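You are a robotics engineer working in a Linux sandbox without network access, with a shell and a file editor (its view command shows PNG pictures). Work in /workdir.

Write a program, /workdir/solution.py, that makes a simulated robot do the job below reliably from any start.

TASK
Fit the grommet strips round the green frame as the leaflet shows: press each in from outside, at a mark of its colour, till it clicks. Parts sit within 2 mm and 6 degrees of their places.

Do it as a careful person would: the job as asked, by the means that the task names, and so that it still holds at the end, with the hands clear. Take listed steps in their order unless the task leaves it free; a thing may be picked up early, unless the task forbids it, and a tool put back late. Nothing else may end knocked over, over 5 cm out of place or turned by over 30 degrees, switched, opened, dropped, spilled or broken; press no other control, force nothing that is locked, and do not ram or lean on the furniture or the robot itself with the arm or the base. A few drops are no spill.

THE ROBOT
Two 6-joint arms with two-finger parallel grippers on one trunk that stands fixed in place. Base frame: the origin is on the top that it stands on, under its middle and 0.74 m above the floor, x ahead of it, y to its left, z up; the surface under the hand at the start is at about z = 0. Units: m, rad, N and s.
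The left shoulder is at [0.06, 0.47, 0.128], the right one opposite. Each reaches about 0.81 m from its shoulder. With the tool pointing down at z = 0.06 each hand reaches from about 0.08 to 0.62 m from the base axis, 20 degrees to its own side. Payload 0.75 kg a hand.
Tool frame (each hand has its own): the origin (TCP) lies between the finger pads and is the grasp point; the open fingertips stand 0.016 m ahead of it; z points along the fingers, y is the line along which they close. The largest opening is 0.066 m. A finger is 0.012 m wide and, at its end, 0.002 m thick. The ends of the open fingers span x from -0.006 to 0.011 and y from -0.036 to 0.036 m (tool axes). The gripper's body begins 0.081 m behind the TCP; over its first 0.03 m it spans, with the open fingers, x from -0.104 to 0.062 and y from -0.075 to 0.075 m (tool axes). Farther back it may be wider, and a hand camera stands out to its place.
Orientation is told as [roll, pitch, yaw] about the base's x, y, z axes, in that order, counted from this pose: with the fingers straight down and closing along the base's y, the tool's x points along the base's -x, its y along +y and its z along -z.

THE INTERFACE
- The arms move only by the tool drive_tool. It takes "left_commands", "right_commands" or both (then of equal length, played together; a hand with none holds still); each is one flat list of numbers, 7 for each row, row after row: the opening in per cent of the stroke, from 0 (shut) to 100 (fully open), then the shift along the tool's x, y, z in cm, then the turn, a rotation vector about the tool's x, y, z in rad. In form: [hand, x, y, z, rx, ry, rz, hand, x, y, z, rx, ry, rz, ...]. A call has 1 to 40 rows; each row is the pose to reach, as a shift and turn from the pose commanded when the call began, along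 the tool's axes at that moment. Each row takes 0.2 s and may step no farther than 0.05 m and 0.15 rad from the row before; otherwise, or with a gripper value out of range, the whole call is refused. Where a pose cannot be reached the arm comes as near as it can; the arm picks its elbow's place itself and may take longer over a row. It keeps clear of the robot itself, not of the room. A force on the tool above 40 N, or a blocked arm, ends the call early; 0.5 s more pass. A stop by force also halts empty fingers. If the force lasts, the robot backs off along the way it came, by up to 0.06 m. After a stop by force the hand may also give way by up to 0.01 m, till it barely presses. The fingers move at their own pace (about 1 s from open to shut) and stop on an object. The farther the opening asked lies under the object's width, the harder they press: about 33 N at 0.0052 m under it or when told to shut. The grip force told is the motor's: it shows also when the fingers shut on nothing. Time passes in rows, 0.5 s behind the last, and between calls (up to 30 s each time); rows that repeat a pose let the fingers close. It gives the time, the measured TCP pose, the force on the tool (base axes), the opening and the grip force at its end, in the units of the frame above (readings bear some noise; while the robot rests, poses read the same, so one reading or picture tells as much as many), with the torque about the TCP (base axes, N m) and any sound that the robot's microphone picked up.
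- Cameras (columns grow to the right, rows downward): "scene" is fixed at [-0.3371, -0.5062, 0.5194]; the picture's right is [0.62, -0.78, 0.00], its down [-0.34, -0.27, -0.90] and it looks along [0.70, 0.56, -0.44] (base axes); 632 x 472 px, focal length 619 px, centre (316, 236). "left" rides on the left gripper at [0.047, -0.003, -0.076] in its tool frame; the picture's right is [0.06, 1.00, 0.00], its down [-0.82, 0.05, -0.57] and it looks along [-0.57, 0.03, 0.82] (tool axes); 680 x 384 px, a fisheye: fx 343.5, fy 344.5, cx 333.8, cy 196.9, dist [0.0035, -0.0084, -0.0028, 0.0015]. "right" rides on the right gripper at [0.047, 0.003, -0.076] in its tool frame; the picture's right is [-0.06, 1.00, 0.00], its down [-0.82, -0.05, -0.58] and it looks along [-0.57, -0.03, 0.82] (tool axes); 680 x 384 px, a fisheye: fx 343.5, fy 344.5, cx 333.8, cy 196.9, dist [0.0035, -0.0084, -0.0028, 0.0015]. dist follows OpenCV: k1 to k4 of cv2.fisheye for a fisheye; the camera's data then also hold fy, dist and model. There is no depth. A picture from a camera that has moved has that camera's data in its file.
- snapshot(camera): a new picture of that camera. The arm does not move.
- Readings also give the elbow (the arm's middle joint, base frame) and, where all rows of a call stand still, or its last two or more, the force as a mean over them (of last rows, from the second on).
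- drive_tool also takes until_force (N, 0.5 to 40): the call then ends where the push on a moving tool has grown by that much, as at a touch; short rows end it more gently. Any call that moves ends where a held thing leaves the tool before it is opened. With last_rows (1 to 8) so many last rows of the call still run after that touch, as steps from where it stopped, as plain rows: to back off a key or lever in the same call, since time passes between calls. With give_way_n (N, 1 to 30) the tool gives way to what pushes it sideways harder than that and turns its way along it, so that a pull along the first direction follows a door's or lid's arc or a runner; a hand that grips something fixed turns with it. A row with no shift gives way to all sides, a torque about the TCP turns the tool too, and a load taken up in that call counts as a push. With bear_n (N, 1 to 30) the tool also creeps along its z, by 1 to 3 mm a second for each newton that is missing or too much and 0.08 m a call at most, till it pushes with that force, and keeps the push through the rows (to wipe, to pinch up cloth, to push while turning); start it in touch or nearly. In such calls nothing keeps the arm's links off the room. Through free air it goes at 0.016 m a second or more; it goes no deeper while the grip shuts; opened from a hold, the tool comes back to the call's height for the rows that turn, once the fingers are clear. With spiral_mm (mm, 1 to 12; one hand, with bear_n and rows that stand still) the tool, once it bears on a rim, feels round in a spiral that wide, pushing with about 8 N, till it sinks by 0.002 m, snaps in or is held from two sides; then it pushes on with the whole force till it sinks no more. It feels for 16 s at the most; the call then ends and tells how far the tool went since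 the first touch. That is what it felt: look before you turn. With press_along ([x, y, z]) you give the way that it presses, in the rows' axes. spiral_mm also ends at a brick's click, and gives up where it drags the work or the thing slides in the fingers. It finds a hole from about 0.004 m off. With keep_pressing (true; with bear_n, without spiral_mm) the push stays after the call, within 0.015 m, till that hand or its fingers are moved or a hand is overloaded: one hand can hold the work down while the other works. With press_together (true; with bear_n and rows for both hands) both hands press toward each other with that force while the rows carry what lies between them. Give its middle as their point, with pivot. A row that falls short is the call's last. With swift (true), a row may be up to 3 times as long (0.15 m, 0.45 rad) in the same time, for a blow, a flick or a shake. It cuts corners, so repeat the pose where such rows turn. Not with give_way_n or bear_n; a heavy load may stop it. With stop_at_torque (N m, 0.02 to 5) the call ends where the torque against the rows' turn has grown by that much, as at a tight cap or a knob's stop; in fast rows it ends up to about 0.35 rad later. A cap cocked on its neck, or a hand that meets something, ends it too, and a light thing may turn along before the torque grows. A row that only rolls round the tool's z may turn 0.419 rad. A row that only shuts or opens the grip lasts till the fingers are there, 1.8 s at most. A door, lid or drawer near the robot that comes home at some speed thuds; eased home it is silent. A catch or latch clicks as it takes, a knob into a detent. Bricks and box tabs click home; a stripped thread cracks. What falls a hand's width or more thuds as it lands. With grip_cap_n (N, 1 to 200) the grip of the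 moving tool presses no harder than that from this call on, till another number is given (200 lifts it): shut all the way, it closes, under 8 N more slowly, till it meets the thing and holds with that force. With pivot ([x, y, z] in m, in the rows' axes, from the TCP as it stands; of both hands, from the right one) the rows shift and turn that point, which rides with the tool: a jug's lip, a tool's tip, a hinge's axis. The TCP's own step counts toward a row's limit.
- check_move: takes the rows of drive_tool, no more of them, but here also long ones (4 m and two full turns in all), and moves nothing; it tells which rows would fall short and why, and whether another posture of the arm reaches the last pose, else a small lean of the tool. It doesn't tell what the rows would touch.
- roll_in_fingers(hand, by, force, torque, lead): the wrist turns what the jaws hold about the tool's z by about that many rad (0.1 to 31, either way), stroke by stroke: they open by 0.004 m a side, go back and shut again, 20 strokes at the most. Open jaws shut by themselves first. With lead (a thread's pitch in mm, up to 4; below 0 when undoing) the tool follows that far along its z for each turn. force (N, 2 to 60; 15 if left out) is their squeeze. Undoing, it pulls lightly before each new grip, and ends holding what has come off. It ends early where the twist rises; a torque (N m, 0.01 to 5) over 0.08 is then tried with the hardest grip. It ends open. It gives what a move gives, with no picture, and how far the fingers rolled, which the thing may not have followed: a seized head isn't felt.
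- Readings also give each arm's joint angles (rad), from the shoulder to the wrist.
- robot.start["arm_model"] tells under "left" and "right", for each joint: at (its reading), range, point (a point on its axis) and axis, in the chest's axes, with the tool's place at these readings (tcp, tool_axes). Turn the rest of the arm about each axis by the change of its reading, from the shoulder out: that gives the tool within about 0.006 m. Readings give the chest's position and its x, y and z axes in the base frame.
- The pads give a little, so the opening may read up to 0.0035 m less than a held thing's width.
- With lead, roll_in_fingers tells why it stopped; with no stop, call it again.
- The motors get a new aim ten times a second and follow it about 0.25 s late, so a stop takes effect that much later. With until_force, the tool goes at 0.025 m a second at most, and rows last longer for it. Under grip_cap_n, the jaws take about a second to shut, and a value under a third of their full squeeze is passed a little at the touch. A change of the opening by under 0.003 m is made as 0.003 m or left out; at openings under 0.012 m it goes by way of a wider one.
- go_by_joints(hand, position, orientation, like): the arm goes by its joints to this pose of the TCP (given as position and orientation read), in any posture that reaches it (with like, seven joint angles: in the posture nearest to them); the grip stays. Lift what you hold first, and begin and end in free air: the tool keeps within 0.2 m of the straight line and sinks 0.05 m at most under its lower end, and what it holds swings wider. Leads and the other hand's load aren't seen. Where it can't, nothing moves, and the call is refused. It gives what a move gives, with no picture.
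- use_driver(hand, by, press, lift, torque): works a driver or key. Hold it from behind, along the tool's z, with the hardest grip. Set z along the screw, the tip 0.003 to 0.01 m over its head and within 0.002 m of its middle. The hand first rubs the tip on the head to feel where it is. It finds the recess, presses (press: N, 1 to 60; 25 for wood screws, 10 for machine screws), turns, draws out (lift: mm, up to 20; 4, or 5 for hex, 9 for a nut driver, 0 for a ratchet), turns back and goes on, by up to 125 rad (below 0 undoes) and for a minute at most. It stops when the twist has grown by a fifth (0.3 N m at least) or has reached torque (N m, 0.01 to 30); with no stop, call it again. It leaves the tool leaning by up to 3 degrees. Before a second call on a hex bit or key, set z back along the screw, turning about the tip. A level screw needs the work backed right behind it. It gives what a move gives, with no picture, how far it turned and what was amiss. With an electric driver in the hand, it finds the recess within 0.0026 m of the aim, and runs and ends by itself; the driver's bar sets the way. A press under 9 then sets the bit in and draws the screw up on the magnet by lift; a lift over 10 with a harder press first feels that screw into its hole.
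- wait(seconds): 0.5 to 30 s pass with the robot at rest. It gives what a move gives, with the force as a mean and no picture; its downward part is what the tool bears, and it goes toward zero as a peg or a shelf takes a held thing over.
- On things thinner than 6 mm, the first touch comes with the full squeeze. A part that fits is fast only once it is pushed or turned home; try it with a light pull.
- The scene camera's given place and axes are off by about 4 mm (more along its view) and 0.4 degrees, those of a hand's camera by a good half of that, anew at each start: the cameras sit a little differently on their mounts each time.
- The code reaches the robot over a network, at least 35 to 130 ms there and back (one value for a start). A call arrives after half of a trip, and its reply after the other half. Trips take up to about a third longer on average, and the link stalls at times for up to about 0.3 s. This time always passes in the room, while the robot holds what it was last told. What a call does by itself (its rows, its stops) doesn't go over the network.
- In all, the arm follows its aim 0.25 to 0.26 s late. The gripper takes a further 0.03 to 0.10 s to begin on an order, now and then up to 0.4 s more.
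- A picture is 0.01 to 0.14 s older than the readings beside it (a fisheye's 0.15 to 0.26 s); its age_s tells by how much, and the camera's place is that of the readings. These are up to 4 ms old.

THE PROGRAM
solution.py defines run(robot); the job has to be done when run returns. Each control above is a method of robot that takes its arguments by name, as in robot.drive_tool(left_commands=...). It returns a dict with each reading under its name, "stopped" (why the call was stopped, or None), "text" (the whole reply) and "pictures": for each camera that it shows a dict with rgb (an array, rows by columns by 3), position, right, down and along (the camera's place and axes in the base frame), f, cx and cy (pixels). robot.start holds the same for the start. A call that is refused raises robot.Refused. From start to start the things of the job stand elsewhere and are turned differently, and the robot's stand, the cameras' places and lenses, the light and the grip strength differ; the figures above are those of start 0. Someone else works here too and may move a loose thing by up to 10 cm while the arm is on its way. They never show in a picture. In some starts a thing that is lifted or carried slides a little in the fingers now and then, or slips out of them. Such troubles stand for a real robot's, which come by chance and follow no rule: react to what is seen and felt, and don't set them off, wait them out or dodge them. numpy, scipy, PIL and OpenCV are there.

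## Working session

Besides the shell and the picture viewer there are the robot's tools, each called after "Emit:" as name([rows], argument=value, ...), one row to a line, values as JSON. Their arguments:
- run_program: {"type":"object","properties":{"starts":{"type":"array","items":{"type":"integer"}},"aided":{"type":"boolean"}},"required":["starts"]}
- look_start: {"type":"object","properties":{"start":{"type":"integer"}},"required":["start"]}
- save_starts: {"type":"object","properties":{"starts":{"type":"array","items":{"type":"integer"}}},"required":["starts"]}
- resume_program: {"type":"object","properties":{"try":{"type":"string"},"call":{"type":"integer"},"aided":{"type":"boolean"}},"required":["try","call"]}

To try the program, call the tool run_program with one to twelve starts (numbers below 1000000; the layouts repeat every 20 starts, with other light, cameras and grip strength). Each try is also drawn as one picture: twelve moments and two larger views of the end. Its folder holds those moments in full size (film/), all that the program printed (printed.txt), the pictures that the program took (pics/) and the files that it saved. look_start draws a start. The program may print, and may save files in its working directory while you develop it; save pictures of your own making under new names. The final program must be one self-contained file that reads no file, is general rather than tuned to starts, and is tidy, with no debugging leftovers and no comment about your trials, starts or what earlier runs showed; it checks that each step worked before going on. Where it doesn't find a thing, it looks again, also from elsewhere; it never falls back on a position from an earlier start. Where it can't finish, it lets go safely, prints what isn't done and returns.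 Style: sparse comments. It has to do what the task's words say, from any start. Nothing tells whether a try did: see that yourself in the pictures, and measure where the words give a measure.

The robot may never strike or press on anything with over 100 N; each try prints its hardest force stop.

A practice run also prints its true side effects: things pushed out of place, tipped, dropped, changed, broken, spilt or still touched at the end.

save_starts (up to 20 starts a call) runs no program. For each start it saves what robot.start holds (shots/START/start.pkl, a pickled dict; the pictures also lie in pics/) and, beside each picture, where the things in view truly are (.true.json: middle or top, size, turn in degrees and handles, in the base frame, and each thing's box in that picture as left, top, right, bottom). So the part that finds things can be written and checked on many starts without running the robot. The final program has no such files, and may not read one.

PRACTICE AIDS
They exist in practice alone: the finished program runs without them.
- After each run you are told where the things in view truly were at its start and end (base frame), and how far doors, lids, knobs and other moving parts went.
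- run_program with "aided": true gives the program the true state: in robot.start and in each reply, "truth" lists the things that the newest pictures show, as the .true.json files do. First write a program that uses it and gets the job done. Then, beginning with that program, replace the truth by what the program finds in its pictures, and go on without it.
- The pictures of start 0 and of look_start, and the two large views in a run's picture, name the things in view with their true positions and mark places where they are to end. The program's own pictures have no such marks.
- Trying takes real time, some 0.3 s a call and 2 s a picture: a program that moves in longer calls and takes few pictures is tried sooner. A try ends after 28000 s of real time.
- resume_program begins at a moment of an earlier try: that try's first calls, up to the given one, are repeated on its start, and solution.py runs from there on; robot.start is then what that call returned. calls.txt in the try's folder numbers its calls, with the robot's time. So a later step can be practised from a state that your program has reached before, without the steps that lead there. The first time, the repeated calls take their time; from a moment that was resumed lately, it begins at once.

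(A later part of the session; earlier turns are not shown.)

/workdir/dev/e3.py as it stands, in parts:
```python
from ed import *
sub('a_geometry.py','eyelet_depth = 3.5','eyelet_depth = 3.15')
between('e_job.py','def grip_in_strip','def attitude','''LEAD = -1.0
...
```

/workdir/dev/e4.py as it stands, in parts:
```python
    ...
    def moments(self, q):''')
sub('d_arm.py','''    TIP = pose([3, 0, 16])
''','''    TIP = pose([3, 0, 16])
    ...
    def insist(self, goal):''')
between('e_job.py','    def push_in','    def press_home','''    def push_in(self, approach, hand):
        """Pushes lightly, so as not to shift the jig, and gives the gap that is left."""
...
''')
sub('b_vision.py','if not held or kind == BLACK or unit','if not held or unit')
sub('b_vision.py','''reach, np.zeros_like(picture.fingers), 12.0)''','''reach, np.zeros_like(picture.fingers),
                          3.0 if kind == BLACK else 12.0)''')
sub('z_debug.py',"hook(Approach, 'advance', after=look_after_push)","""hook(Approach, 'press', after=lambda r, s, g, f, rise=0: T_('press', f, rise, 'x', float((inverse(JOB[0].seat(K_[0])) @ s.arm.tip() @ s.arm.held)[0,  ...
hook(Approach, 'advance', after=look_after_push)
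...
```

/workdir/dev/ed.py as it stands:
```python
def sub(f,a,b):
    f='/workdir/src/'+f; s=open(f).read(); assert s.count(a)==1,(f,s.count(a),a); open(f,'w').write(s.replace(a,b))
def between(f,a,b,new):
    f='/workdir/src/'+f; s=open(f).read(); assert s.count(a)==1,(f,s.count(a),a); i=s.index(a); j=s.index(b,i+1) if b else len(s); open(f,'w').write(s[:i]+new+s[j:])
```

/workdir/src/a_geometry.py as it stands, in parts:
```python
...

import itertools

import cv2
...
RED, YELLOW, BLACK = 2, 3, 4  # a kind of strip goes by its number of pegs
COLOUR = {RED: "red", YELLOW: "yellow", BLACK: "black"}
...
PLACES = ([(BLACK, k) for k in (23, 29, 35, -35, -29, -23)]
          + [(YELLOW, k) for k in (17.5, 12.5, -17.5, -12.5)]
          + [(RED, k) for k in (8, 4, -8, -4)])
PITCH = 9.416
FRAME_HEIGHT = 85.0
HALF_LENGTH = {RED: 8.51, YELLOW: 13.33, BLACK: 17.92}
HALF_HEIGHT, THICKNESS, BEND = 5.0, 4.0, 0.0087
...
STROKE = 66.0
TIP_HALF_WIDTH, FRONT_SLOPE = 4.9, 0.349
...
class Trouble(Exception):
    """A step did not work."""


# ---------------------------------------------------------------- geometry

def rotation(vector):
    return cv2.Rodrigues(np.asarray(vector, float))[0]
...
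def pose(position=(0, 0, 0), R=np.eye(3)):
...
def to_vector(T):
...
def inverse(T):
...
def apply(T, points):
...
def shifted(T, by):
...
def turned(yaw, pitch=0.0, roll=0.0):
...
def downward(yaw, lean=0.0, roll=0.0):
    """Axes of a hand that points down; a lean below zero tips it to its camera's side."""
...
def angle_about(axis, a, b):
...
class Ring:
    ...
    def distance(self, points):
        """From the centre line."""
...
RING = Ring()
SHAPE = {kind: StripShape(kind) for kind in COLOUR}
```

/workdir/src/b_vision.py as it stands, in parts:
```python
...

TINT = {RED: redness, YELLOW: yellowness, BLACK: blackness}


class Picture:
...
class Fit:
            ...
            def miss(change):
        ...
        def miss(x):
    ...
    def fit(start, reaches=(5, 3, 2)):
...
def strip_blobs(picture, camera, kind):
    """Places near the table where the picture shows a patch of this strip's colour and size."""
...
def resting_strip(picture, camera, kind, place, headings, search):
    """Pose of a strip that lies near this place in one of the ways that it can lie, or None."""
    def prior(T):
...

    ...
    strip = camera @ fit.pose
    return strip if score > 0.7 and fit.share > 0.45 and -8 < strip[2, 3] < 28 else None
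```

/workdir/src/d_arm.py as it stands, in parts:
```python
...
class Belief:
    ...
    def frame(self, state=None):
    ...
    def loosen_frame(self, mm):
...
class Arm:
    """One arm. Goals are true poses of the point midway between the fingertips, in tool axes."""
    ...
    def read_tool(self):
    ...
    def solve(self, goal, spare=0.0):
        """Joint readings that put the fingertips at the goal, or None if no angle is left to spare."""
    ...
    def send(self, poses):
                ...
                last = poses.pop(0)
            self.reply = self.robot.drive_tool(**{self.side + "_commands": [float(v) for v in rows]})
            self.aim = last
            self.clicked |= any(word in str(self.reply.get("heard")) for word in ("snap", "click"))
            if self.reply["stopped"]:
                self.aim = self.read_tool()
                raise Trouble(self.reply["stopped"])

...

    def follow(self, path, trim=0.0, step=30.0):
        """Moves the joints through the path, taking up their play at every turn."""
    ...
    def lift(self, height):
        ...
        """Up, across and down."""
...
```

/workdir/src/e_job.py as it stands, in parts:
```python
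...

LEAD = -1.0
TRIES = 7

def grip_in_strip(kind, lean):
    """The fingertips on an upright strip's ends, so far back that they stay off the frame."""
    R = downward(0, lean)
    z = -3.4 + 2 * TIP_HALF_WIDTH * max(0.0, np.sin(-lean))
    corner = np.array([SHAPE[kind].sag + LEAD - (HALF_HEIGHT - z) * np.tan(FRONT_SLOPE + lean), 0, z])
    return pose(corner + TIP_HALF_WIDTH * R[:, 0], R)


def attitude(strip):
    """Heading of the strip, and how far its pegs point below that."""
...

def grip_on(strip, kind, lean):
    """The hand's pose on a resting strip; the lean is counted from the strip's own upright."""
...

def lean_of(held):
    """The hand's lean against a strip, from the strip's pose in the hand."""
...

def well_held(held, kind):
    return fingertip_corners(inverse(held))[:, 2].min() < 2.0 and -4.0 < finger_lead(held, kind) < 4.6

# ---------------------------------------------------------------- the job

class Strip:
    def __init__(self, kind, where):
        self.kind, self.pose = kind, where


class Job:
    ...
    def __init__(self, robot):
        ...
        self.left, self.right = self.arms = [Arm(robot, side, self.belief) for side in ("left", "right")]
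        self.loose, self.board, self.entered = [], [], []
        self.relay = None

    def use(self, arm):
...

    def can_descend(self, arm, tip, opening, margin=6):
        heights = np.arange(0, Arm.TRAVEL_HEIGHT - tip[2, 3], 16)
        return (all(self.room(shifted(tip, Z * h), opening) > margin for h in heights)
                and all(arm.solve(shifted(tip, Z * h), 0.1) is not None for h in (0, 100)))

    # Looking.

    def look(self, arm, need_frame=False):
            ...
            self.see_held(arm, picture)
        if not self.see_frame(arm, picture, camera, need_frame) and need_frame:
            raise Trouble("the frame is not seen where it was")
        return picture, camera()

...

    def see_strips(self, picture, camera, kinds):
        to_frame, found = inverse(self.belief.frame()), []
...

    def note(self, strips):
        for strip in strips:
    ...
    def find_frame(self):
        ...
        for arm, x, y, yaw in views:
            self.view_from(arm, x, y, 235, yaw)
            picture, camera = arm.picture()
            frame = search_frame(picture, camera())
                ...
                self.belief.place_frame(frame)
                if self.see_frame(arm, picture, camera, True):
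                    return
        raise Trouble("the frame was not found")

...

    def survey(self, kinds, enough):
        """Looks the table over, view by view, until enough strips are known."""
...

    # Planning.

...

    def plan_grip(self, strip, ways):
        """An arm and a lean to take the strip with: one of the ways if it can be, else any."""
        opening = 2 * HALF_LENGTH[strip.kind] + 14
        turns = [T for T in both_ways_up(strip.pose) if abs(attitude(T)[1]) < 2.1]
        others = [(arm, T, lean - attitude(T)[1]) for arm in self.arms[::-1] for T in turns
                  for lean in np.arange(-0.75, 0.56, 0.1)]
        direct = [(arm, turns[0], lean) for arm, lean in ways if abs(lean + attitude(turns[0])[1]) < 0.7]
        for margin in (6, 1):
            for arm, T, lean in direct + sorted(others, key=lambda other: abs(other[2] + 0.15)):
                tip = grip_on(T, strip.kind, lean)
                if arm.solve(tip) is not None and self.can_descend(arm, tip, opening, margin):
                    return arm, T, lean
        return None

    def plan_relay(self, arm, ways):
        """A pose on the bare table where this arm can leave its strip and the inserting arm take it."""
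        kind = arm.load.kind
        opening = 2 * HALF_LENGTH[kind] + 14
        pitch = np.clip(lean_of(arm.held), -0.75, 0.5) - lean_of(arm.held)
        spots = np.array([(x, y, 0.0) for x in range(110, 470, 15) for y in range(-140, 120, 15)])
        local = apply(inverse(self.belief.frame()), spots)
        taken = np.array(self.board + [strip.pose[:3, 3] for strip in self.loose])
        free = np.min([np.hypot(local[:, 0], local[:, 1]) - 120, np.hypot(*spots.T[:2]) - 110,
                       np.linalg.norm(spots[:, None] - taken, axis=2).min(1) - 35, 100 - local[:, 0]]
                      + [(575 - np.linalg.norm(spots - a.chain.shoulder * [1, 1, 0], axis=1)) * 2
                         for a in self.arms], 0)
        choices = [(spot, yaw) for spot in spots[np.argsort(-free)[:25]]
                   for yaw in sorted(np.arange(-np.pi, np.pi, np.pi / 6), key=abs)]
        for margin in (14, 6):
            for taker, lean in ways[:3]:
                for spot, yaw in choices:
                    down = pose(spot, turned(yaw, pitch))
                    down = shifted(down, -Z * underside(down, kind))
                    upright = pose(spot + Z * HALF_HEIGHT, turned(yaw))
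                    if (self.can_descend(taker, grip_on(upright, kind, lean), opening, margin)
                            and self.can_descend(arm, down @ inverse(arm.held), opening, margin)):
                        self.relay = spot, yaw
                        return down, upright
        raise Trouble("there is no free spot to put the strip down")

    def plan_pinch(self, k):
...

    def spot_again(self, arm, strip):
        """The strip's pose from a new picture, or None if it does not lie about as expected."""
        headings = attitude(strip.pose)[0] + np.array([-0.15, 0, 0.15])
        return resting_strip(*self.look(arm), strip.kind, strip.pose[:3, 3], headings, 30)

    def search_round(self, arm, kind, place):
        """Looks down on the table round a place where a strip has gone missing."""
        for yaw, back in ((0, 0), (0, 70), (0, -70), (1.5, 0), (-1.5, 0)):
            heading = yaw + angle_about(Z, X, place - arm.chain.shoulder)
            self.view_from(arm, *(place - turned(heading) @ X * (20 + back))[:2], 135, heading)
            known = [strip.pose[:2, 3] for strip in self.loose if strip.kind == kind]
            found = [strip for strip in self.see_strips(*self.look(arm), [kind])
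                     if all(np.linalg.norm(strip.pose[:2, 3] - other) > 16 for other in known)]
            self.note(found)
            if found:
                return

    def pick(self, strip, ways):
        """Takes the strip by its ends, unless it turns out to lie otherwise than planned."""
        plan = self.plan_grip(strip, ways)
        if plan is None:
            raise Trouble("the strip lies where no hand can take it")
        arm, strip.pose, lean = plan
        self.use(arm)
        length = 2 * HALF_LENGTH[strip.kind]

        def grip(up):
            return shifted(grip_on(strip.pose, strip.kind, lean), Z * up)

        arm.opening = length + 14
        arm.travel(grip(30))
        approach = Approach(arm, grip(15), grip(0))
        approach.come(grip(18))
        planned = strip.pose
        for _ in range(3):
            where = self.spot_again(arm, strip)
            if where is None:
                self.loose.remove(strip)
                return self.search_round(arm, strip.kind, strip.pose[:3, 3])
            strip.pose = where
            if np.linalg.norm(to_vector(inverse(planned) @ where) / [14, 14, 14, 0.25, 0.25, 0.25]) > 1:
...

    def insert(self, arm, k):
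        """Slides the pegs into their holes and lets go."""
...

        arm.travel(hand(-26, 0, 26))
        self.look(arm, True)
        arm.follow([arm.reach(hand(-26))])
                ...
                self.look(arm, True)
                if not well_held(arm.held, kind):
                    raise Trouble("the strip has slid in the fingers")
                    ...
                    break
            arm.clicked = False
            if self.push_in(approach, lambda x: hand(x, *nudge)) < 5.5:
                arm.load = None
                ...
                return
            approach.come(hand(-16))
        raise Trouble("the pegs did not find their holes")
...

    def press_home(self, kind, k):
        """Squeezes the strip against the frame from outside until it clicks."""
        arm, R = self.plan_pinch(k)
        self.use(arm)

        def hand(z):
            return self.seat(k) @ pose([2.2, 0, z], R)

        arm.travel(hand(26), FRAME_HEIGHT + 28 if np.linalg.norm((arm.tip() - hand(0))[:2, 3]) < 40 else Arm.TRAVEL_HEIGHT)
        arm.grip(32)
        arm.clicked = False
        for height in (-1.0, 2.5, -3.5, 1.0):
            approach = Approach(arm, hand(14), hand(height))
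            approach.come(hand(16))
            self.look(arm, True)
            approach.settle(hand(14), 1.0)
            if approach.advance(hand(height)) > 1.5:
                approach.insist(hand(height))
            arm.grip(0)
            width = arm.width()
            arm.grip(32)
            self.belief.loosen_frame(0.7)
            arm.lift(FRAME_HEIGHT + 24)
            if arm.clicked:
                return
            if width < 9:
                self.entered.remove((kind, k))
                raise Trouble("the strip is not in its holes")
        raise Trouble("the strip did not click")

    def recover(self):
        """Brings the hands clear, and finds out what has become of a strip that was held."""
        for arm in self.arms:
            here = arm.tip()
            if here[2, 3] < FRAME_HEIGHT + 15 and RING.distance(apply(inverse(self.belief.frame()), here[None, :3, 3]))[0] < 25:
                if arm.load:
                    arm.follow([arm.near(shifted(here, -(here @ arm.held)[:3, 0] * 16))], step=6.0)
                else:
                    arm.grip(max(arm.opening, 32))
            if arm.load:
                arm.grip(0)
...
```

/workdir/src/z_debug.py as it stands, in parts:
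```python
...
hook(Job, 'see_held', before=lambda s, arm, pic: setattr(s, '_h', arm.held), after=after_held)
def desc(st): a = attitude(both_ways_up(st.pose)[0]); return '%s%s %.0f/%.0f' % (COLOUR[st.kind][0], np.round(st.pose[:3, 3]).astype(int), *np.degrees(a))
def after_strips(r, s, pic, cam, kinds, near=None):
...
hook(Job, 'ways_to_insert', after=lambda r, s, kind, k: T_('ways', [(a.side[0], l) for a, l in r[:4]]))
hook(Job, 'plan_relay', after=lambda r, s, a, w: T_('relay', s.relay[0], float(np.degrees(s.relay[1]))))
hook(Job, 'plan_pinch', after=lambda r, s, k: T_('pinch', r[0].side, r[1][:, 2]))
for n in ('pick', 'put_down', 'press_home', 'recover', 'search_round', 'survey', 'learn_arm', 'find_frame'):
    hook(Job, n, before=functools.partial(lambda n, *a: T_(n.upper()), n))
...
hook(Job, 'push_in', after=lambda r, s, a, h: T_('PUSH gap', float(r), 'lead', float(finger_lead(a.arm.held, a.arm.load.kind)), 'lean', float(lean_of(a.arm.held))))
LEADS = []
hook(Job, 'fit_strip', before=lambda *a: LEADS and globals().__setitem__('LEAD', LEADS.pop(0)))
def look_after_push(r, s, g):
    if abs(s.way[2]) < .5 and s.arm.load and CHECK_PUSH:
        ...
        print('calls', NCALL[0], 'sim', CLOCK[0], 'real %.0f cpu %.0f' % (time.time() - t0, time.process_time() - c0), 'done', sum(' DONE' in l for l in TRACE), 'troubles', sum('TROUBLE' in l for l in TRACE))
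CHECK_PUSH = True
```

```bash
cd /workdir/dev; cat > e5.py <<'EOF'
from ed import *
between('e_job.py','LEAD = -1.0','def attitude','''def grip_in_strip(kind, lean):
    """The fingertips on an upright strip's ends, so far back that they stay off the frame."""
    R = downward(0, lean)
    z = -2.6 + 2 * TIP_HALF_WIDTH * max(0.0, np.sin(-lean))
    corner = np.array([SHAPE[kind].sag - 1.0 - (HALF_HEIGHT - z) * np.tan(FRONT_SLOPE + lean), 0, z])
    return pose(corner + TIP_HALF_WIDTH * R[:, 0], R)


''')
between('e_job.py','def grip_on','def lean_of','''def low_corner_at(point, R):
    """The hand's pose with the lower corner of its fingertips at the point."""
    return pose(point + TIP_HALF_WIDTH * R[:, 0] * (1 if R[2, 0] > 0 else -1), R)


def grip_on(strip, kind, lean):
    """The hand's pose on a resting strip; the lean is counted from the strip's own upright."""
    floor = underside(strip, kind)
    if abs(attitude(strip)[1]) >= 0.7:
        middle = apply(strip, X * (SHAPE[kind].sag - THICKNESS / 2))
        return low_corner_at(np.r_[middle[:2], floor + 0.5], strip[:3, :3] @ downward(0, lean))
    tip = strip @ grip_in_strip(kind, lean)
    return shifted(tip, Z * max(0.0, floor + 2.0 - fingertip_corners(tip)[:, 2].min()))


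def pinch_in_seat(kind, R, height):
    """The fingers astride frame and strip, with a corner between two pegs, whose tips stand out."""
    toward_high_corner = np.sign(R[1, 0]) * (1 if R[2, 0] > 0 else -1)
    return low_corner_at(np.array([1.2, -toward_high_corner * (1.3 + kind % 2 * PITCH / 2), height]), R)


''')
between('e_job.py','def well_held','# ---------------------------------------------------------------- the job','''def well_held(held, kind, leeway=0.0):
    return (fingertip_corners(inverse(held))[:, 2].min() < 1.5 + leeway
            and -2.7 - leeway < finger_lead(held, kind) < 0.7 + leeway)


''')
sub('e_job.py','''    def __init__(self, kind, where):
        self.kind, self.pose = kind, where
''','''    """A loose strip; the higher its rank, the surer it is there and the sooner it is taken."""

    def __init__(self, kind, where, rank):
        self.kind, self.pose, self.rank = kind, where, rank
        self.span = 2 * HALF_LENGTH[kind]

    def points(self):
        return apply(self.pose, SHAPE[self.kind].corners)
''')
sub('e_job.py','''        self.relay = None
''','')
sub('e_job.py','''    # Looking.
''','''    def crowded(self, strip, tip, opening):
        """Whether the fingers would meet another loose strip."""
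        others = [other.points() for other in self.loose if other is not strip]
        x, y, z = apply(inverse(tip), np.vstack(others + [np.zeros((0, 3))])).T
        return ((np.abs(x) < 7 - 0.37 * z) & (np.abs(y) < opening / 2 + 5 - 0.45 * z)).any()

    # Looking.
''')
between('e_job.py','    def see_strips','    def note','''    def see_strips(self, picture, camera, kinds, least=SURE):
        to_frame, found = inverse(self.belief.frame()), []
        for kind in kinds:
            for place in strip_blobs(picture, camera, kind):
                sight = camera[:3, 3] + np.outer(np.linspace(0, 1, 60), place - camera[:3, 3])
                if racket_distance(apply(to_frame, sight)) > 3:
                    where, likeness = resting_strip(picture, camera, kind, place, np.arange(24) * np.pi / 12, 5)
                    if likeness > least and self.on_open_table(where[:3, 3]):
                        found.append(Strip(kind, where, likeness))
        return found

    def on_open_table(self, place):
        x, y, _ = apply(inverse(self.belief.frame()), place)
        return x < 200 and np.hypot(*place[:2]) > 45 and not (abs(x) < 45 and 180 < y < 260)

''')
sub('b_vision.py','''    """Pose of a strip that lies near this place in one of the ways that it can lie, or None."""''','''    """Pose and likeness of a strip that lies near this place in one of the ways that it can lie."""''')
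sub('b_vision.py','''    return strip if score > 0.7 and fit.share > 0.45 and -8 < strip[2, 3] < 28 else None''','''    return strip, min(score, 0.25 + fit.share) * (-8 < strip[2, 3] < 28)''')
sub('b_vision.py','''TINT = {RED: redness, YELLOW: yellowness, BLACK: blackness}
''','''TINT = {RED: redness, YELLOW: yellowness, BLACK: blackness}
SURE, DOUBTFUL = 0.7, 0.5  # likenesses of a strip
''')
between('e_job.py','    def survey','    # Planning.','''    def survey(self, kinds, enough, least=SURE):
        """Looks the table over, view by view, until enough strips are known."""
        left, right = self.arms
        views = [(right, 250, -230, 0), (right, 370, -230, 0), (right, 190, -90, 0.3), (right, 350, -70, 0.3),
                 (right, 300, -90, 1.6), (right, 190, -250, -0.5), (right, 330, -380, 0), (right, 470, -300, 0),
                 (left, 290, 110, -0.3), (left, 390, 130, -0.3), (left, 170, 120, -0.3), (left, 330, 230, -1.6),
                 (left, 220, 200, -1.6), (left, 400, 260, -0.8), (left, 220, 260, 0.3), (left, 330, 130, 1.2)]
        for arm, x, y, yaw in views:
            self.view_from(arm, x, y, 150, yaw)
            self.note(self.see_strips(*self.look(arm), kinds, least))
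            if sum(strip.kind in kinds for strip in self.loose) >= enough:
                return

''')
between('e_job.py','    def plan_grip','    def spot_again','''    def plan_grip(self, strip, ways):
        """An arm, the strip's way up and a lean to take it by its ends: one of the ways if it can be."""
        turns = [T for T in both_ways_up(strip.pose) if abs(attitude(T)[1]) < 2.1]
        direct = [(arm, turns[0], lean) for arm, lean in ways if abs(lean + attitude(turns[0])[1]) < 0.7]
        others = [(arm, T, lean - attitude(T)[1]) for arm in self.arms[::-1] for T in turns
                  for lean in np.arange(-0.75, 0.56, 0.1)]
        for arm, T, lean in direct + sorted(others, key=lambda other: abs(other[2] + 0.15)):
            tip = grip_on(T, strip.kind, lean)
            if self.can_descend(arm, tip, strip.span + 14) and not self.crowded(strip, tip, strip.span + 14):
                return arm, T, lean
        return None

    def plan_rescue(self, strip):
        """The arm, pose and opening with the most room to take the strip anyhow, along the fingers."""
        points = strip.points()
        middle = np.r_[(points.max(0) + points.min(0))[:2] / 2, points[:, 2].min() + 1.5]
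        options = []
        for yaw, lean in itertools.product(np.arange(16) * np.pi / 8, (0, -0.3, 0.3, -0.55, 0.55, -0.75, 0.7)):
            R = downward(yaw, lean)
            tip = shifted(low_corner_at(middle, R), -R[:, 0] * [1, 1, 0] * 2.5 * np.sign(R[2, 0] - 1e-9))
            opening = np.ptp(points @ R[:, 1]) + 14
            room = min(self.room(tip @ pose(-Z * back), opening) for back in range(0, 71, 14))
            merit = min(room, 10) - 3 * abs(lean) - 6 * self.crowded(strip, tip, opening) - opening / 20
            options += [(merit, arm, tip, opening) for arm in self.arms if room > 0]
        for _, arm, tip, opening in sorted(options, key=lambda option: -option[0]):
            if arm.solve(tip, 0.08) is not None and self.can_descend(arm, tip @ pose(-Z * 70), opening, 3):
                return arm, tip, opening
        raise Trouble("the strip lies where no hand can take it")

    def free_spots(self):
        """Places on the bare table that both arms reach, the roomiest first."""
        spots = np.array([(x, y, 0.0) for x in range(110, 470, 15) for y in range(-140, 120, 15)])
        local = apply(inverse(self.belief.frame()), spots)
        taken = np.array(self.board + [strip.pose[:3, 3] for strip in self.loose] + [np.zeros(3)])
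        free = [np.hypot(*local.T[:2]) - 120, np.hypot(*spots.T[:2]) - 110, 100 - local[:, 0],
                np.linalg.norm(spots[:, None] - taken, axis=2).min(1) - 35]
        free += [(575 - np.hypot(*(spots - arm.chain.shoulder).T[:2])) * 2 for arm in self.arms]
        return spots[np.argsort(-np.min(free, 0))[:25]]

    def plan_relay(self, arm, ways):
        """A pose on the bare table where this arm can leave its strip and the inserting arm take it."""
        kind, opening = arm.load.kind, arm.load.span + 14
        pitch = np.clip(lean_of(arm.held), -0.75, 0.5) - lean_of(arm.held)
        choices = list(itertools.product(self.free_spots(), sorted(np.arange(-6, 6) * np.pi / 6, key=abs)))
        for margin, (taker, lean) in itertools.product((14, 6), ways[:3] + [(arm, -0.15)]):
            for spot, yaw in choices:
                down = pose(spot, turned(yaw, pitch))
                down = shifted(down, -Z * underside(down, kind))
                upright = pose(spot + Z * HALF_HEIGHT, turned(yaw))
                if (self.can_descend(taker, grip_on(upright, kind, lean), opening, margin)
                        and self.can_descend(arm, down @ inverse(arm.held), opening, margin)):
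                    return down, upright
        raise Trouble("there is no free spot to put the strip down")

    def plan_pinch(self, kind, k):
        ways = [(abs(abs(lean) - 0.4) + 0.06 * (lean > 0) + 0.25 * arm.parked, arm, yaw, lean) for arm in self.arms
                for yaw in (np.pi / 2, -np.pi / 2) for lean in np.arange(-0.5, 0.51, 0.1)]
        for _, arm, yaw, lean in sorted(ways, key=lambda way: way[0]):
            poses = [self.seat(k) @ pinch_in_seat(kind, downward(yaw, lean), z) for z in (-2, 26)]
            if all(arm.solve(T, 0.1) is not None and self.room(T, 0, False) > 5 for T in poses):
                return arm, downward(yaw, lean), 3.4 - 4.5 * abs(lean)
        raise Trouble("no arm reaches over the strip")

    # Handling.

''')
between('e_job.py','    def spot_again','    def insert(self','''    def spot_again(self, arm, strip):
        """The strip's pose from a new picture, or None if it does not lie about as expected."""
        headings = attitude(strip.pose)[0] + np.array([-0.15, 0, 0.15])
        where, likeness = resting_strip(*self.look(arm), strip.kind, strip.pose[:3, 3], headings, 30)
        return where if likeness > SURE else None

    def search_round(self, arm, kind, place):
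        """Looks down on the table round a place where a strip has gone missing."""
        known = [strip.pose[:2, 3] for strip in self.loose if strip.kind == kind]
        for yaw, back in ((0, 0), (0, 70), (0, -70), (1.5, 0), (-1.5, 0)):
            heading = yaw + angle_about(Z, X, place - arm.chain.shoulder)
            self.view_from(arm, *(place - turned(heading) @ X * (20 + back))[:2], 135, heading)
            found = [strip for strip in self.see_strips(*self.look(arm), [kind])
                     if all(np.linalg.norm(strip.pose[:2, 3] - other) > 16 for other in known)]
            self.note(found)
            for strip in found:
                strip.rank += 0.5
            if found:
                return

    def pick(self, strip, ways):
        """Takes the strip by its ends, unless it turns out to lie otherwise than planned."""
        plan = self.plan_grip(strip, ways) if strip.rank > SURE else None
        if plan is None:
            return self.rescue(strip)
        arm, strip.pose, lean = plan
        self.use(arm)

        def grip(up):
            return shifted(grip_on(strip.pose, strip.kind, lean), Z * up)

        arm.opening = strip.span + 14
        arm.travel(grip(30))
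        approach = Approach(arm, grip(15), grip(0))
        approach.come(grip(18))
        planned = strip.pose
        for _ in range(3):
            where = self.spot_again(arm, strip)
            if where is None:
                self.loose.remove(strip)
                return self.search_round(arm, strip.kind, strip.pose[:3, 3])
            strip.pose = where
            if np.linalg.norm(to_vector(inverse(planned) @ where) / [14, 14, 14, 0.25, 0.25, 0.25]) > 1:
                return
            near = approach.miss(grip(15)) < 5
            approach.settle(grip(15), 1.0)
            if near:
                break
        if approach.advance(grip(0)) > 1.2:
            approach.insist(grip(0))
        arm.grip(0)
        if not arm.grips(strip):
            arm.grip(strip.span + 14)
            return
        self.loose.remove(strip)
        held = inverse(arm.tip()) @ strip.pose
        arm.load = strip
        arm.held = arm.gripped = pose(held[:3, 3] * [1, 0, 1], downward(0, lean_of(held)).T)
        arm.lift(strip.pose[2, 3] + 25)
        self.look(arm)

    def rescue(self, strip):
        """Takes a strip that lies awkwardly anyhow, and moves it to the bare table."""
        self.loose.remove(strip)
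        arm, tip, opening = self.plan_rescue(strip)
        floor = underside(strip.pose, strip.kind)
        self.use(arm)
        arm.opening = opening
        arm.travel(tip @ pose(-Z * 70))
        arm.follow([arm.near(tip @ pose(-Z * back)) for back in (50, 32)])
        approach = Approach(arm, tip @ pose(-Z * 18), tip)
        approach.settle(tip @ pose(-Z * 20), 1.5)
        where = self.spot_again(arm, strip)
        moved = np.zeros(3) if where is None else (where - strip.pose)[:3, 3]
        tip = shifted(tip, moved * (np.linalg.norm(moved) < 14))
        approach.settle(tip @ pose(-Z * 18), 1.5)
        approach.advance(tip)
        arm.grip(0)
        arm.follow([arm.near(tip @ pose(-Z * back)) for back in (15, 30, 50, 70)], step=12.0)
        place = strip.pose[:3, 3]
        if arm.width() > 1.5:
            lean = np.arcsin(tip[2, 0])
            place, tip = self.plan_drop(arm, lean, tip[2, 3] - floor - moved[2])
            arm.travel(shifted(tip, Z * 25))
            approach = Approach(arm, shifted(tip, Z * 12), tip)
            approach.come(shifted(tip, Z * 16))
            approach.advance(tip)
        arm.grip(opening)
        self.search_round(arm, strip.kind, place)

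    def plan_drop(self, arm, lean, height):
        for spot, yaw in itertools.product(self.free_spots(), sorted(np.arange(-6, 6) * np.pi / 6, key=abs)):
            tip = pose(spot + Z * height, downward(yaw, lean))
            if self.can_descend(arm, tip, 50):
                return spot, tip
        raise Trouble("there is no free spot to put the strip down")

    def put_down(self, arm, ways):
        strip = arm.load
        down, upright = self.plan_relay(arm, ways)
        arm.travel(shifted(down @ inverse(arm.held), Z * 28))
        with contextlib.suppress(Trouble):
            self.look(arm)
        tip = down @ inverse(arm.held)
        approach = Approach(arm, shifted(tip, Z * 12), tip)
        approach.come(shifted(tip, Z * 18))
        approach.advance(shifted(tip, Z * -2.0))
        arm.load, strip.pose, strip.rank = None, upright, 2.0
        self.note([strip])
        arm.grip(strip.span + 14)
        arm.lift(40)

    def fetch(self, kind, k):
        """Gets a strip into a hand, held so that it can go in at the place; gives that arm."""
        ways = self.ways_to_insert(kind, k)
        for _ in range(14):
            arm = next((arm for arm in self.arms if arm.load), None)
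            if arm is None:
                for least in (SURE, DOUBTFUL):
                    if not any(strip.kind == kind for strip in self.loose):
                        self.survey([kind], 1, least)
                strips = [strip for strip in self.loose if strip.kind == kind]
                if not strips:
                    raise Missing(f"no loose {COLOUR[kind]} strip was found")
                self.pick(max(strips, key=lambda strip: strip.rank), ways)
            elif arm.load.kind == kind and well_held(arm.held, kind) and self.insertion_fits(arm, arm.held, k, 0.04):
                return arm
            else:
                self.put_down(arm, ways)
        raise Trouble("the strip could not be taken in a good grip")

''')
sub('e_job.py','if not well_held(arm.held, kind):','if not well_held(arm.held, kind, 1.0):')
between('e_job.py','''            arm.clicked = False
            if self.push_in''','''            approach.come(hand(-16))''','''            if self.push_in(approach, lambda x: hand(x, *nudge)) < 3.3:
                opening, arm.load = arm.load.span + 8, None
                self.entered.append((kind, k))
                arm.grip(opening)
                here, out = arm.tip(), -self.seat(k)[:3, 0]
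                arm.follow([arm.near(shifted(here, out * a + Z * b)) for a, b in ((6, 3), (12, 22))], step=8.0)
                return
''')
sub('e_job.py','''        arm.travel(hand(-26, 0, 26))
''','''        self.left.clicked = self.right.clicked = False
        arm.travel(hand(-26, 0, 26))
''')
between('e_job.py','    def press_home',None,'''    def press_home(self, kind, k):
        """Squeezes the strip against the frame from outside until it clicks."""
        arm, R, height = self.plan_pinch(kind, k)
        self.use(arm)

        def hand(z):
            return self.seat(k) @ pinch_in_seat(kind, R, z)

        arm.opening, empty = 32, 0
        arm.travel(hand(26), FRAME_HEIGHT + 30 if np.hypot(*(arm.tip() - hand(0))[:2, 3]) < 45 else Arm.TRAVEL_HEIGHT)
        for _ in range(6):
            if self.left.clicked or self.right.clicked:
                return
            approach = Approach(arm, hand(14), hand(0))
            approach.come(hand(17))
            self.look(arm, True)
            approach.settle(hand(15), 1.0)
            if approach.advance(hand(height)) > 0.9:
                approach.insist(hand(height))
            arm.grip(0)
            width = arm.width()
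            arm.grip(32)
            self.belief.loosen_frame(0.7)
            arm.lift(FRAME_HEIGHT + 24)
            # A wide grip has borne on the pegs' tips, a narrow one has slipped off or found no strip.
            height += 0.8 if width > 12 else -1.5
            empty += width < 9.3
            if empty == 2 and not arm.clicked:
                self.entered.remove((kind, k))
                self.search_round(arm, kind, self.seat(k)[:3, 3])
                raise Trouble("the strip has fallen out of its holes")
        if not arm.clicked:
            raise Trouble("the strip did not click")

    def clear_hands(self, ways):
        """Backs off, puts down what is held, and looks for a strip that has left the fingers."""
        for arm in self.arms:
            here = arm.tip()
            local = apply(inverse(self.belief.frame()), here[None, :3, 3])
            if RING.distance(local)[0] < 22 and arm.load:
                arm.follow([arm.near(shifted(here, -(here @ arm.held)[:3, 0] * 16))], step=6.0)
            elif not arm.load and arm.opening == 0:
                arm.grip(max(arm.width() + 12, 32))
            if local[0, 2] < -20 and racket_distance(local * [1, 1, 0]) < 30:
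                arm.follow([arm.near(here @ pose(-Z * back)) for back in (20, 45, 70)], step=12.0)
            arm.lift(Arm.TRAVEL_HEIGHT)
            if arm.load:
                arm.grip(0)
                if arm.width() > 1.5:
                    self.put_down(arm, ways)
                else:
                    kind, arm.load, arm.opening = arm.load.kind, None, STROKE
                    self.search_round(arm, kind, here[:3, 3])

    def fit_strip(self, kind, k):
        for _ in range(8):
            try:
                if not self.knows_frame:
                    self.find_frame()
                if (kind, k) not in self.entered:
                    self.insert(self.fetch(kind, k), k)
                self.press_home(kind, k)
                return True
            except Trouble as trouble:
                print(f"The {COLOUR[kind]} strip for hole {k}: {trouble}.")
                if isinstance(trouble, Missing):
                    return False
            for _ in range(3):
                with contextlib.suppress(Trouble):
                    self.clear_hands(self.ways_to_insert(kind, k))
                    break
        return False

    def prepare(self):
        self.find_frame()
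        self.learn_arm(self.left, ((-17.5, 110), (-23, 60), (-4, 60), (12.5, 60)))
        self.learn_arm(self.right, ((-29, 110), (35, 60), (-23, 60)))
        self.survey(list(COLOUR), len(RING.mark_arcs))
        self.board = [strip.pose[:3, 3] for strip in self.loose]

    def finish(self):
        with contextlib.suppress(Trouble):
            self.clear_hands([])
        for arm in self.arms:
            with contextlib.suppress(Trouble):
                arm.park()


def run(robot):
    job, done = Job(robot), []
    for _ in range(3):
        try:
            job.prepare()
        except Trouble as trouble:
            print(f"Getting ready: {trouble}.")
        else:
            done = [place for place in PLACES if job.fit_strip(*place)]
            break
    job.finish()
    for kind, k in PLACES:
        if (kind, k) not in done:
            print(f"Not done: the {COLOUR[kind]} strip at hole {k}.")
''')
sub('e_job.py','''        self.loose, self.board, self.entered = [], [], []
''','''        self.loose, self.board, self.entered = [], [], []
        self.knows_frame = False
''')
sub('e_job.py','''and need_frame:
            raise''','''and need_frame:
            self.knows_frame = False
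            raise''')
sub('e_job.py','''                if self.see_frame(arm, picture, camera, True):
                    return
''','''                self.knows_frame = self.see_frame(arm, picture, camera, True)
                if self.knows_frame:
                    return
''')
sub('e_job.py','''            self.view_from(arm, x, y, 235, yaw)
''','''            arm.opening = STROKE
            self.view_from(arm, x, y, 235, yaw)
''')
sub('e_job.py','''                and all(arm.solve(shifted(tip, Z * h), 0.1) is not None for h in (0, 100)))''','''                and all(arm.solve(shifted(tip, Z * h), 0.1) is not None for h in (0, 100)))''')
between('e_job.py','    def can_descend','    def crowded','''    def can_descend(self, arm, tip, opening, margin=6):
        heights = np.arange(0, Arm.TRAVEL_HEIGHT - tip[2, 3], 16)
        return (all(arm.solve(shifted(tip, Z * h), 0.1) is not None for h in heights[[0, -1]])
                and all(self.room(shifted(tip, Z * h), opening) > margin for h in heights))

''')
sub('a_geometry.py','import itertools\n','import contextlib\nimport itertools\n')
sub('a_geometry.py','''    """A step did not work."""
''','''    """A step did not work."""


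class Missing(Trouble):
    """A strip is nowhere to be seen."""
''')
sub('d_arm.py','''            self.reply = self.robot.drive_tool(**{self.side + "_commands": [float(v) for v in rows]})
            self.aim = last
''','''            try:
                self.reply = self.robot.drive_tool(**{self.side + "_commands": [float(v) for v in rows]})
            except self.robot.Refused as refusal:
                raise Trouble(f"a move was refused ({refusal})") from refusal
            self.aim = self.read_tool() if "out of reach" in self.reply["text"] else last
''')
sub('d_arm.py','''    def follow(self''','''    def grips(self, strip):
        """Whether the opening fits the strip's length; the pads give a little."""
        return abs(self.width() + 1 - strip.span) < 2.5

    def follow(self''')
sub('z_debug.py',"lambda r, s, a, w: T_('relay', s.relay[0], float(np.degrees(s.relay[1])))","lambda r, s, a, w: T_('relay', r[1][:2, 3], float(np.degrees(attitude(r[1])[0])))")
sub('z_debug.py',"lambda r, s, k: T_('pinch', r[0].side, r[1][:, 2])","lambda r, s, kind, k: T_('pinch', r[0].side, r[1][:, 2], float(r[2]))")
sub('z_debug.py',"'recover', ","'clear_hands', 'rescue', ")
sub('z_debug.py',"LEADS = []\nhook(Job, 'fit_strip', before=lambda *a: LEADS and globals().__setitem__('LEAD', LEADS.pop(0)))\n","hook(Job, 'plan_rescue', after=lambda r, s, st: T_('plan_rescue', desc(st), r[0].side, r[1][:3, 2], float(r[2])))\n")
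sub('z_debug.py',"'%s%s %.0f/%.0f' % (COLOUR[st.kind][0], np.round(st.pose[:3, 3]).astype(int), *np.degrees(a))","'%s%s %.0f/%.0f:%.2f' % (COLOUR[st.kind][0], np.round(st.pose[:3, 3]).astype(int), *np.degrees(a), st.rank)")
sub('z_debug.py',"CHECK_PUSH = True","CHECK_PUSH = False")
EOF
python3 e5.py; ./mk.sh ""
```

```text
(no output)
```

Emit:
run_program(starts=[1,6], aided=true)

```text
start 1: the program ran to its end; ended at 2937 s after 1496 calls; force stops 0; side effects: none; picture: runs/033_start1/film.png
truly, at the start (base frame, m): frame jig middle [0.34, 0.309, 0.049], turned -90.0 degrees; short grommet strip middle [0.258, -0.313, 0.013], turned -90.0 degrees; short grommet strip middle [0.258, -0.251, 0.013], turned -90.0 degrees; medium grommet strip middle [0.316, -0.313, 0.013], turned -90.0 degrees; medium grommet strip middle [0.316, -0.251, 0.013], turned -90.0 degrees; long grommet strip middle [0.373, -0.302, 0.013], turned -90.0 degrees; long grommet strip middle [0.373, -0.22, 0.013], turned -90.0 degrees; long grommet strip middle [0.373, -0.138, 0.013], turned -90.0 degrees; long grommet strip middle [0.418, -0.302, 0.013], turned -90.0 degrees; long grommet strip middle [0.418, -0.22, 0.013], turned -90.0 degrees; long grommet strip middle [0.418, -0.138, 0.013], turned -90.0 degrees; medium grommet strip middle [0.316, -0.189, 0.013], turned -90.0 degrees; medium grommet strip middle [0.316, -0.127, 0.013], turned -90.0 degrees; short grommet strip middle [0.258, -0.189, 0.013], turned -90.0 degrees; short grommet strip middle [0.258, -0.127, 0.013], turned -90.0 degrees; grommet strip board middle [0.325, -0.22, 0.006], turned -90.0 degrees
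truly, at the end (base frame, m): frame jig middle [0.34, 0.309, 0.049], turned -90.0 degrees; short grommet strip middle [0.303, 0.212, 0.085], turned -159.0 degrees; short grommet strip middle [0.271, 0.192, 0.085], turned -137.0 degrees; medium grommet strip middle [0.235, 0.112, 0.085], turned -95.0 degrees; medium grommet strip middle [0.246, 0.157, 0.085], turned -115.0 degrees; long grommet strip middle [0.373, -0.302, 0.013], turned -90.0 degrees; long grommet strip middle [0.239, 0.06, 0.085], turned -76.0 degrees; long grommet strip middle [0.441, 0.06, 0.085], turned 76.0 degrees; long grommet strip middle [0.312, -0.019, 0.085], turned -15.0 degrees; long grommet strip middle [0.264, 0.01, 0.085], turned -48.0 degrees; medium grommet strip middle [0.434, 0.157, 0.085], turned 115.0 degrees; short grommet strip middle [0.377, 0.212, 0.085], turned 160.0 degrees; grommet strip board middle [0.325, -0.22, 0.006], turned -90.0 degrees; red towel middle [0.288, -0.698, 0.023], its own corners [[0.374, -0.681, 0.003], [0.332, -0.752, 0.003], [0.347, -0.774, 0.013], [0.167, -0.596, 0.011]], 23% lying open
The black strip for hole 29: the strip could not be taken in a good grip.
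The black strip for hole 29: the strip could not be taken in a good grip.
The black strip for hole 29: the strip could not be taken in a good grip.
The black strip for hole 29: the strip could not be taken in a good grip.
The black strip for hole 29: the strip could not be taken in a good grip.
The black strip for hole 29: the strip could not be taken in a good grip.
The black strip for hole 29: the strip could not be taken in a good grip.
The black strip for hole 29: the strip could not be taken in a good grip.
The yellow strip for hole -17.5: the frame is not seen where it was.
Not done: the black strip at hole 29.
calls 1496 sim 2936.9 real 1571 cpu 107 done 13 troubles 9

start 6: the program ran to its end; ended at 4480 s after 2145 calls; force stops 0; side effects: none; picture: runs/033_start6/film.png
truly, at the start (base frame, m): frame jig middle [0.36, 0.246, 0.049], turned -95.0 degrees; short grommet strip middle [0.255, -0.364, 0.013], turned -89.0 degrees; short grommet strip middle [0.254, -0.302, 0.013], turned -89.0 degrees; medium grommet strip middle [0.313, -0.363, 0.013], turned -89.0 degrees; medium grommet strip middle [0.312, -0.301, 0.013], turned -89.0 degrees; long grommet strip middle [0.37, -0.351, 0.013], turned -89.0 degrees; long grommet strip middle [0.369, -0.269, 0.013], turned -89.0 degrees; long grommet strip middle [0.367, -0.187, 0.013], turned -89.0 degrees; long grommet strip middle [0.415, -0.35, 0.013], turned -89.0 degrees; long grommet strip middle [0.414, -0.268, 0.013], turned -89.0 degrees; long grommet strip middle [0.412, -0.186, 0.013], turned -89.0 degrees; medium grommet strip middle [0.311, -0.239, 0.013], turned -89.0 degrees; medium grommet strip middle [0.31, -0.177, 0.013], turned -89.0 degrees; short grommet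 strip middle [0.253, -0.24, 0.013], turned -89.0 degrees; short grommet strip middle [0.252, -0.178, 0.013], turned -89.0 degrees; grommet strip board middle [0.321, -0.27, 0.006], turned -89.0 degrees
truly, at the end (base frame, m): frame jig middle [0.36, 0.246, 0.049], turned -95.0 degrees; short grommet strip middle [0.315, 0.153, 0.085], turned -164.0 degrees; short grommet strip middle [0.282, 0.136, 0.085], turned -142.0 degrees; medium grommet strip middle [0.254, 0.103, 0.085], turned -119.0 degrees; medium grommet strip middle [0.441, 0.088, 0.085], turned 110.0 degrees; long grommet strip middle [0.239, 0.007, 0.085], turned -81.0 degrees; long grommet strip middle [0.361, -0.083, 0.085], turned 10.0 degrees; long grommet strip middle [0.26, -0.045, 0.085], turned -53.0 degrees; long grommet strip middle [0.415, -0.35, 0.013], turned -89.0 degrees; long grommet strip middle [0.411, -0.057, 0.085], turned 43.0 degrees; long grommet strip middle [0.305, -0.078, 0.085], turned -20.0 degrees; medium grommet strip middle [0.311, -0.239, 0.013], turned -89.0 degrees; medium grommet strip middle [0.239, 0.059, 0.085], turned -99.0 degrees; short grommet strip middle [0.389, 0.147, 0.085], turned 155.0 degrees; grommet strip board middle [0.321, -0.27, 0.006], turned -89.0 degrees; grommet leaflet middle [0.616, 0.02, 0.133], turned -89.0 degrees
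The black strip for hole 23: the strip could not be taken in a good grip.
The black strip for hole 23: the strip could not be taken in a good grip.
The black strip for hole 23: the strip could not be taken in a good grip.
The black strip for hole 23: the strip could not be taken in a good grip.
The black strip for hole 23: the strip could not be taken in a good grip.
The black strip for hole 23: the strip could not be taken in a good grip.
The black strip for hole 23: the strip could not be taken in a good grip.
The black strip for hole 23: the strip could not be taken in a good grip.
The yellow strip for hole 17.5: the strip could not be taken in a good grip.
The yellow strip for hole 17.5: the strip could not be taken in a good grip.
The yellow strip for hole 17.5: the strip could not be taken in a good grip.
The yellow strip for hole 17.5: the strip could not be taken in a good grip.
The yellow strip for hole 17.5: the strip could not be taken in a good grip.
The yellow strip for hole 17.5: the strip could not be taken in a good grip.
The yellow strip for hole 17.5: the strip could not be taken in a good grip.
The yellow strip for hole 17.5: the strip could not be taken in a good grip.
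Not done: the black strip at hole 23.
Not done: the yellow strip at hole 17.5.
calls 2145 sim 4479.6 real 2392 cpu 285 done 12 troubles 16
```

```bash
ls /workdir/runs | tail -3
```

```text
032_start0
033_start1
033_start6
```

```bash
cd /workdir; wc -l src/*.py; cat dev/mk.sh; cat dev/tr.sh; ls runs | tail -5
```

```text
  208 src/a_geometry.py
  379 src/b_vision.py
   68 src/c_chain.py
  283 src/d_arm.py
  613 src/e_job.py
  115 src/z_debug.py
 1666 total
#!/bin/bash
# mk.sh [extra python]  -> dev build;  mk.sh final -> clean build
cd /workdir/src
if [ "$1" = final ]; then cat [a-y]_*.py > ../solution.py; else ( cat [a-z]_*.py; echo "$1" ) > ../solution.py; fi
python3 -m py_compile ../solution.py; rm -rf ../__pycache__
#!/bin/bash
# tr.sh RUN [grep -v pattern]: condensed trace
sed -n '/=====/,$p' /workdir/runs/$1*/trace.txt | grep -Ev "${2:-frame . True| come | ways|plan_grip|held|PICK|PRESS_HOME|pinch|grip . [1-9]}" | sed 's/  */ /g; s/\[ /[/g' | cut -c1-${W:-125}
030_start0
031_start0
032_start0
033_start1
033_start6
```

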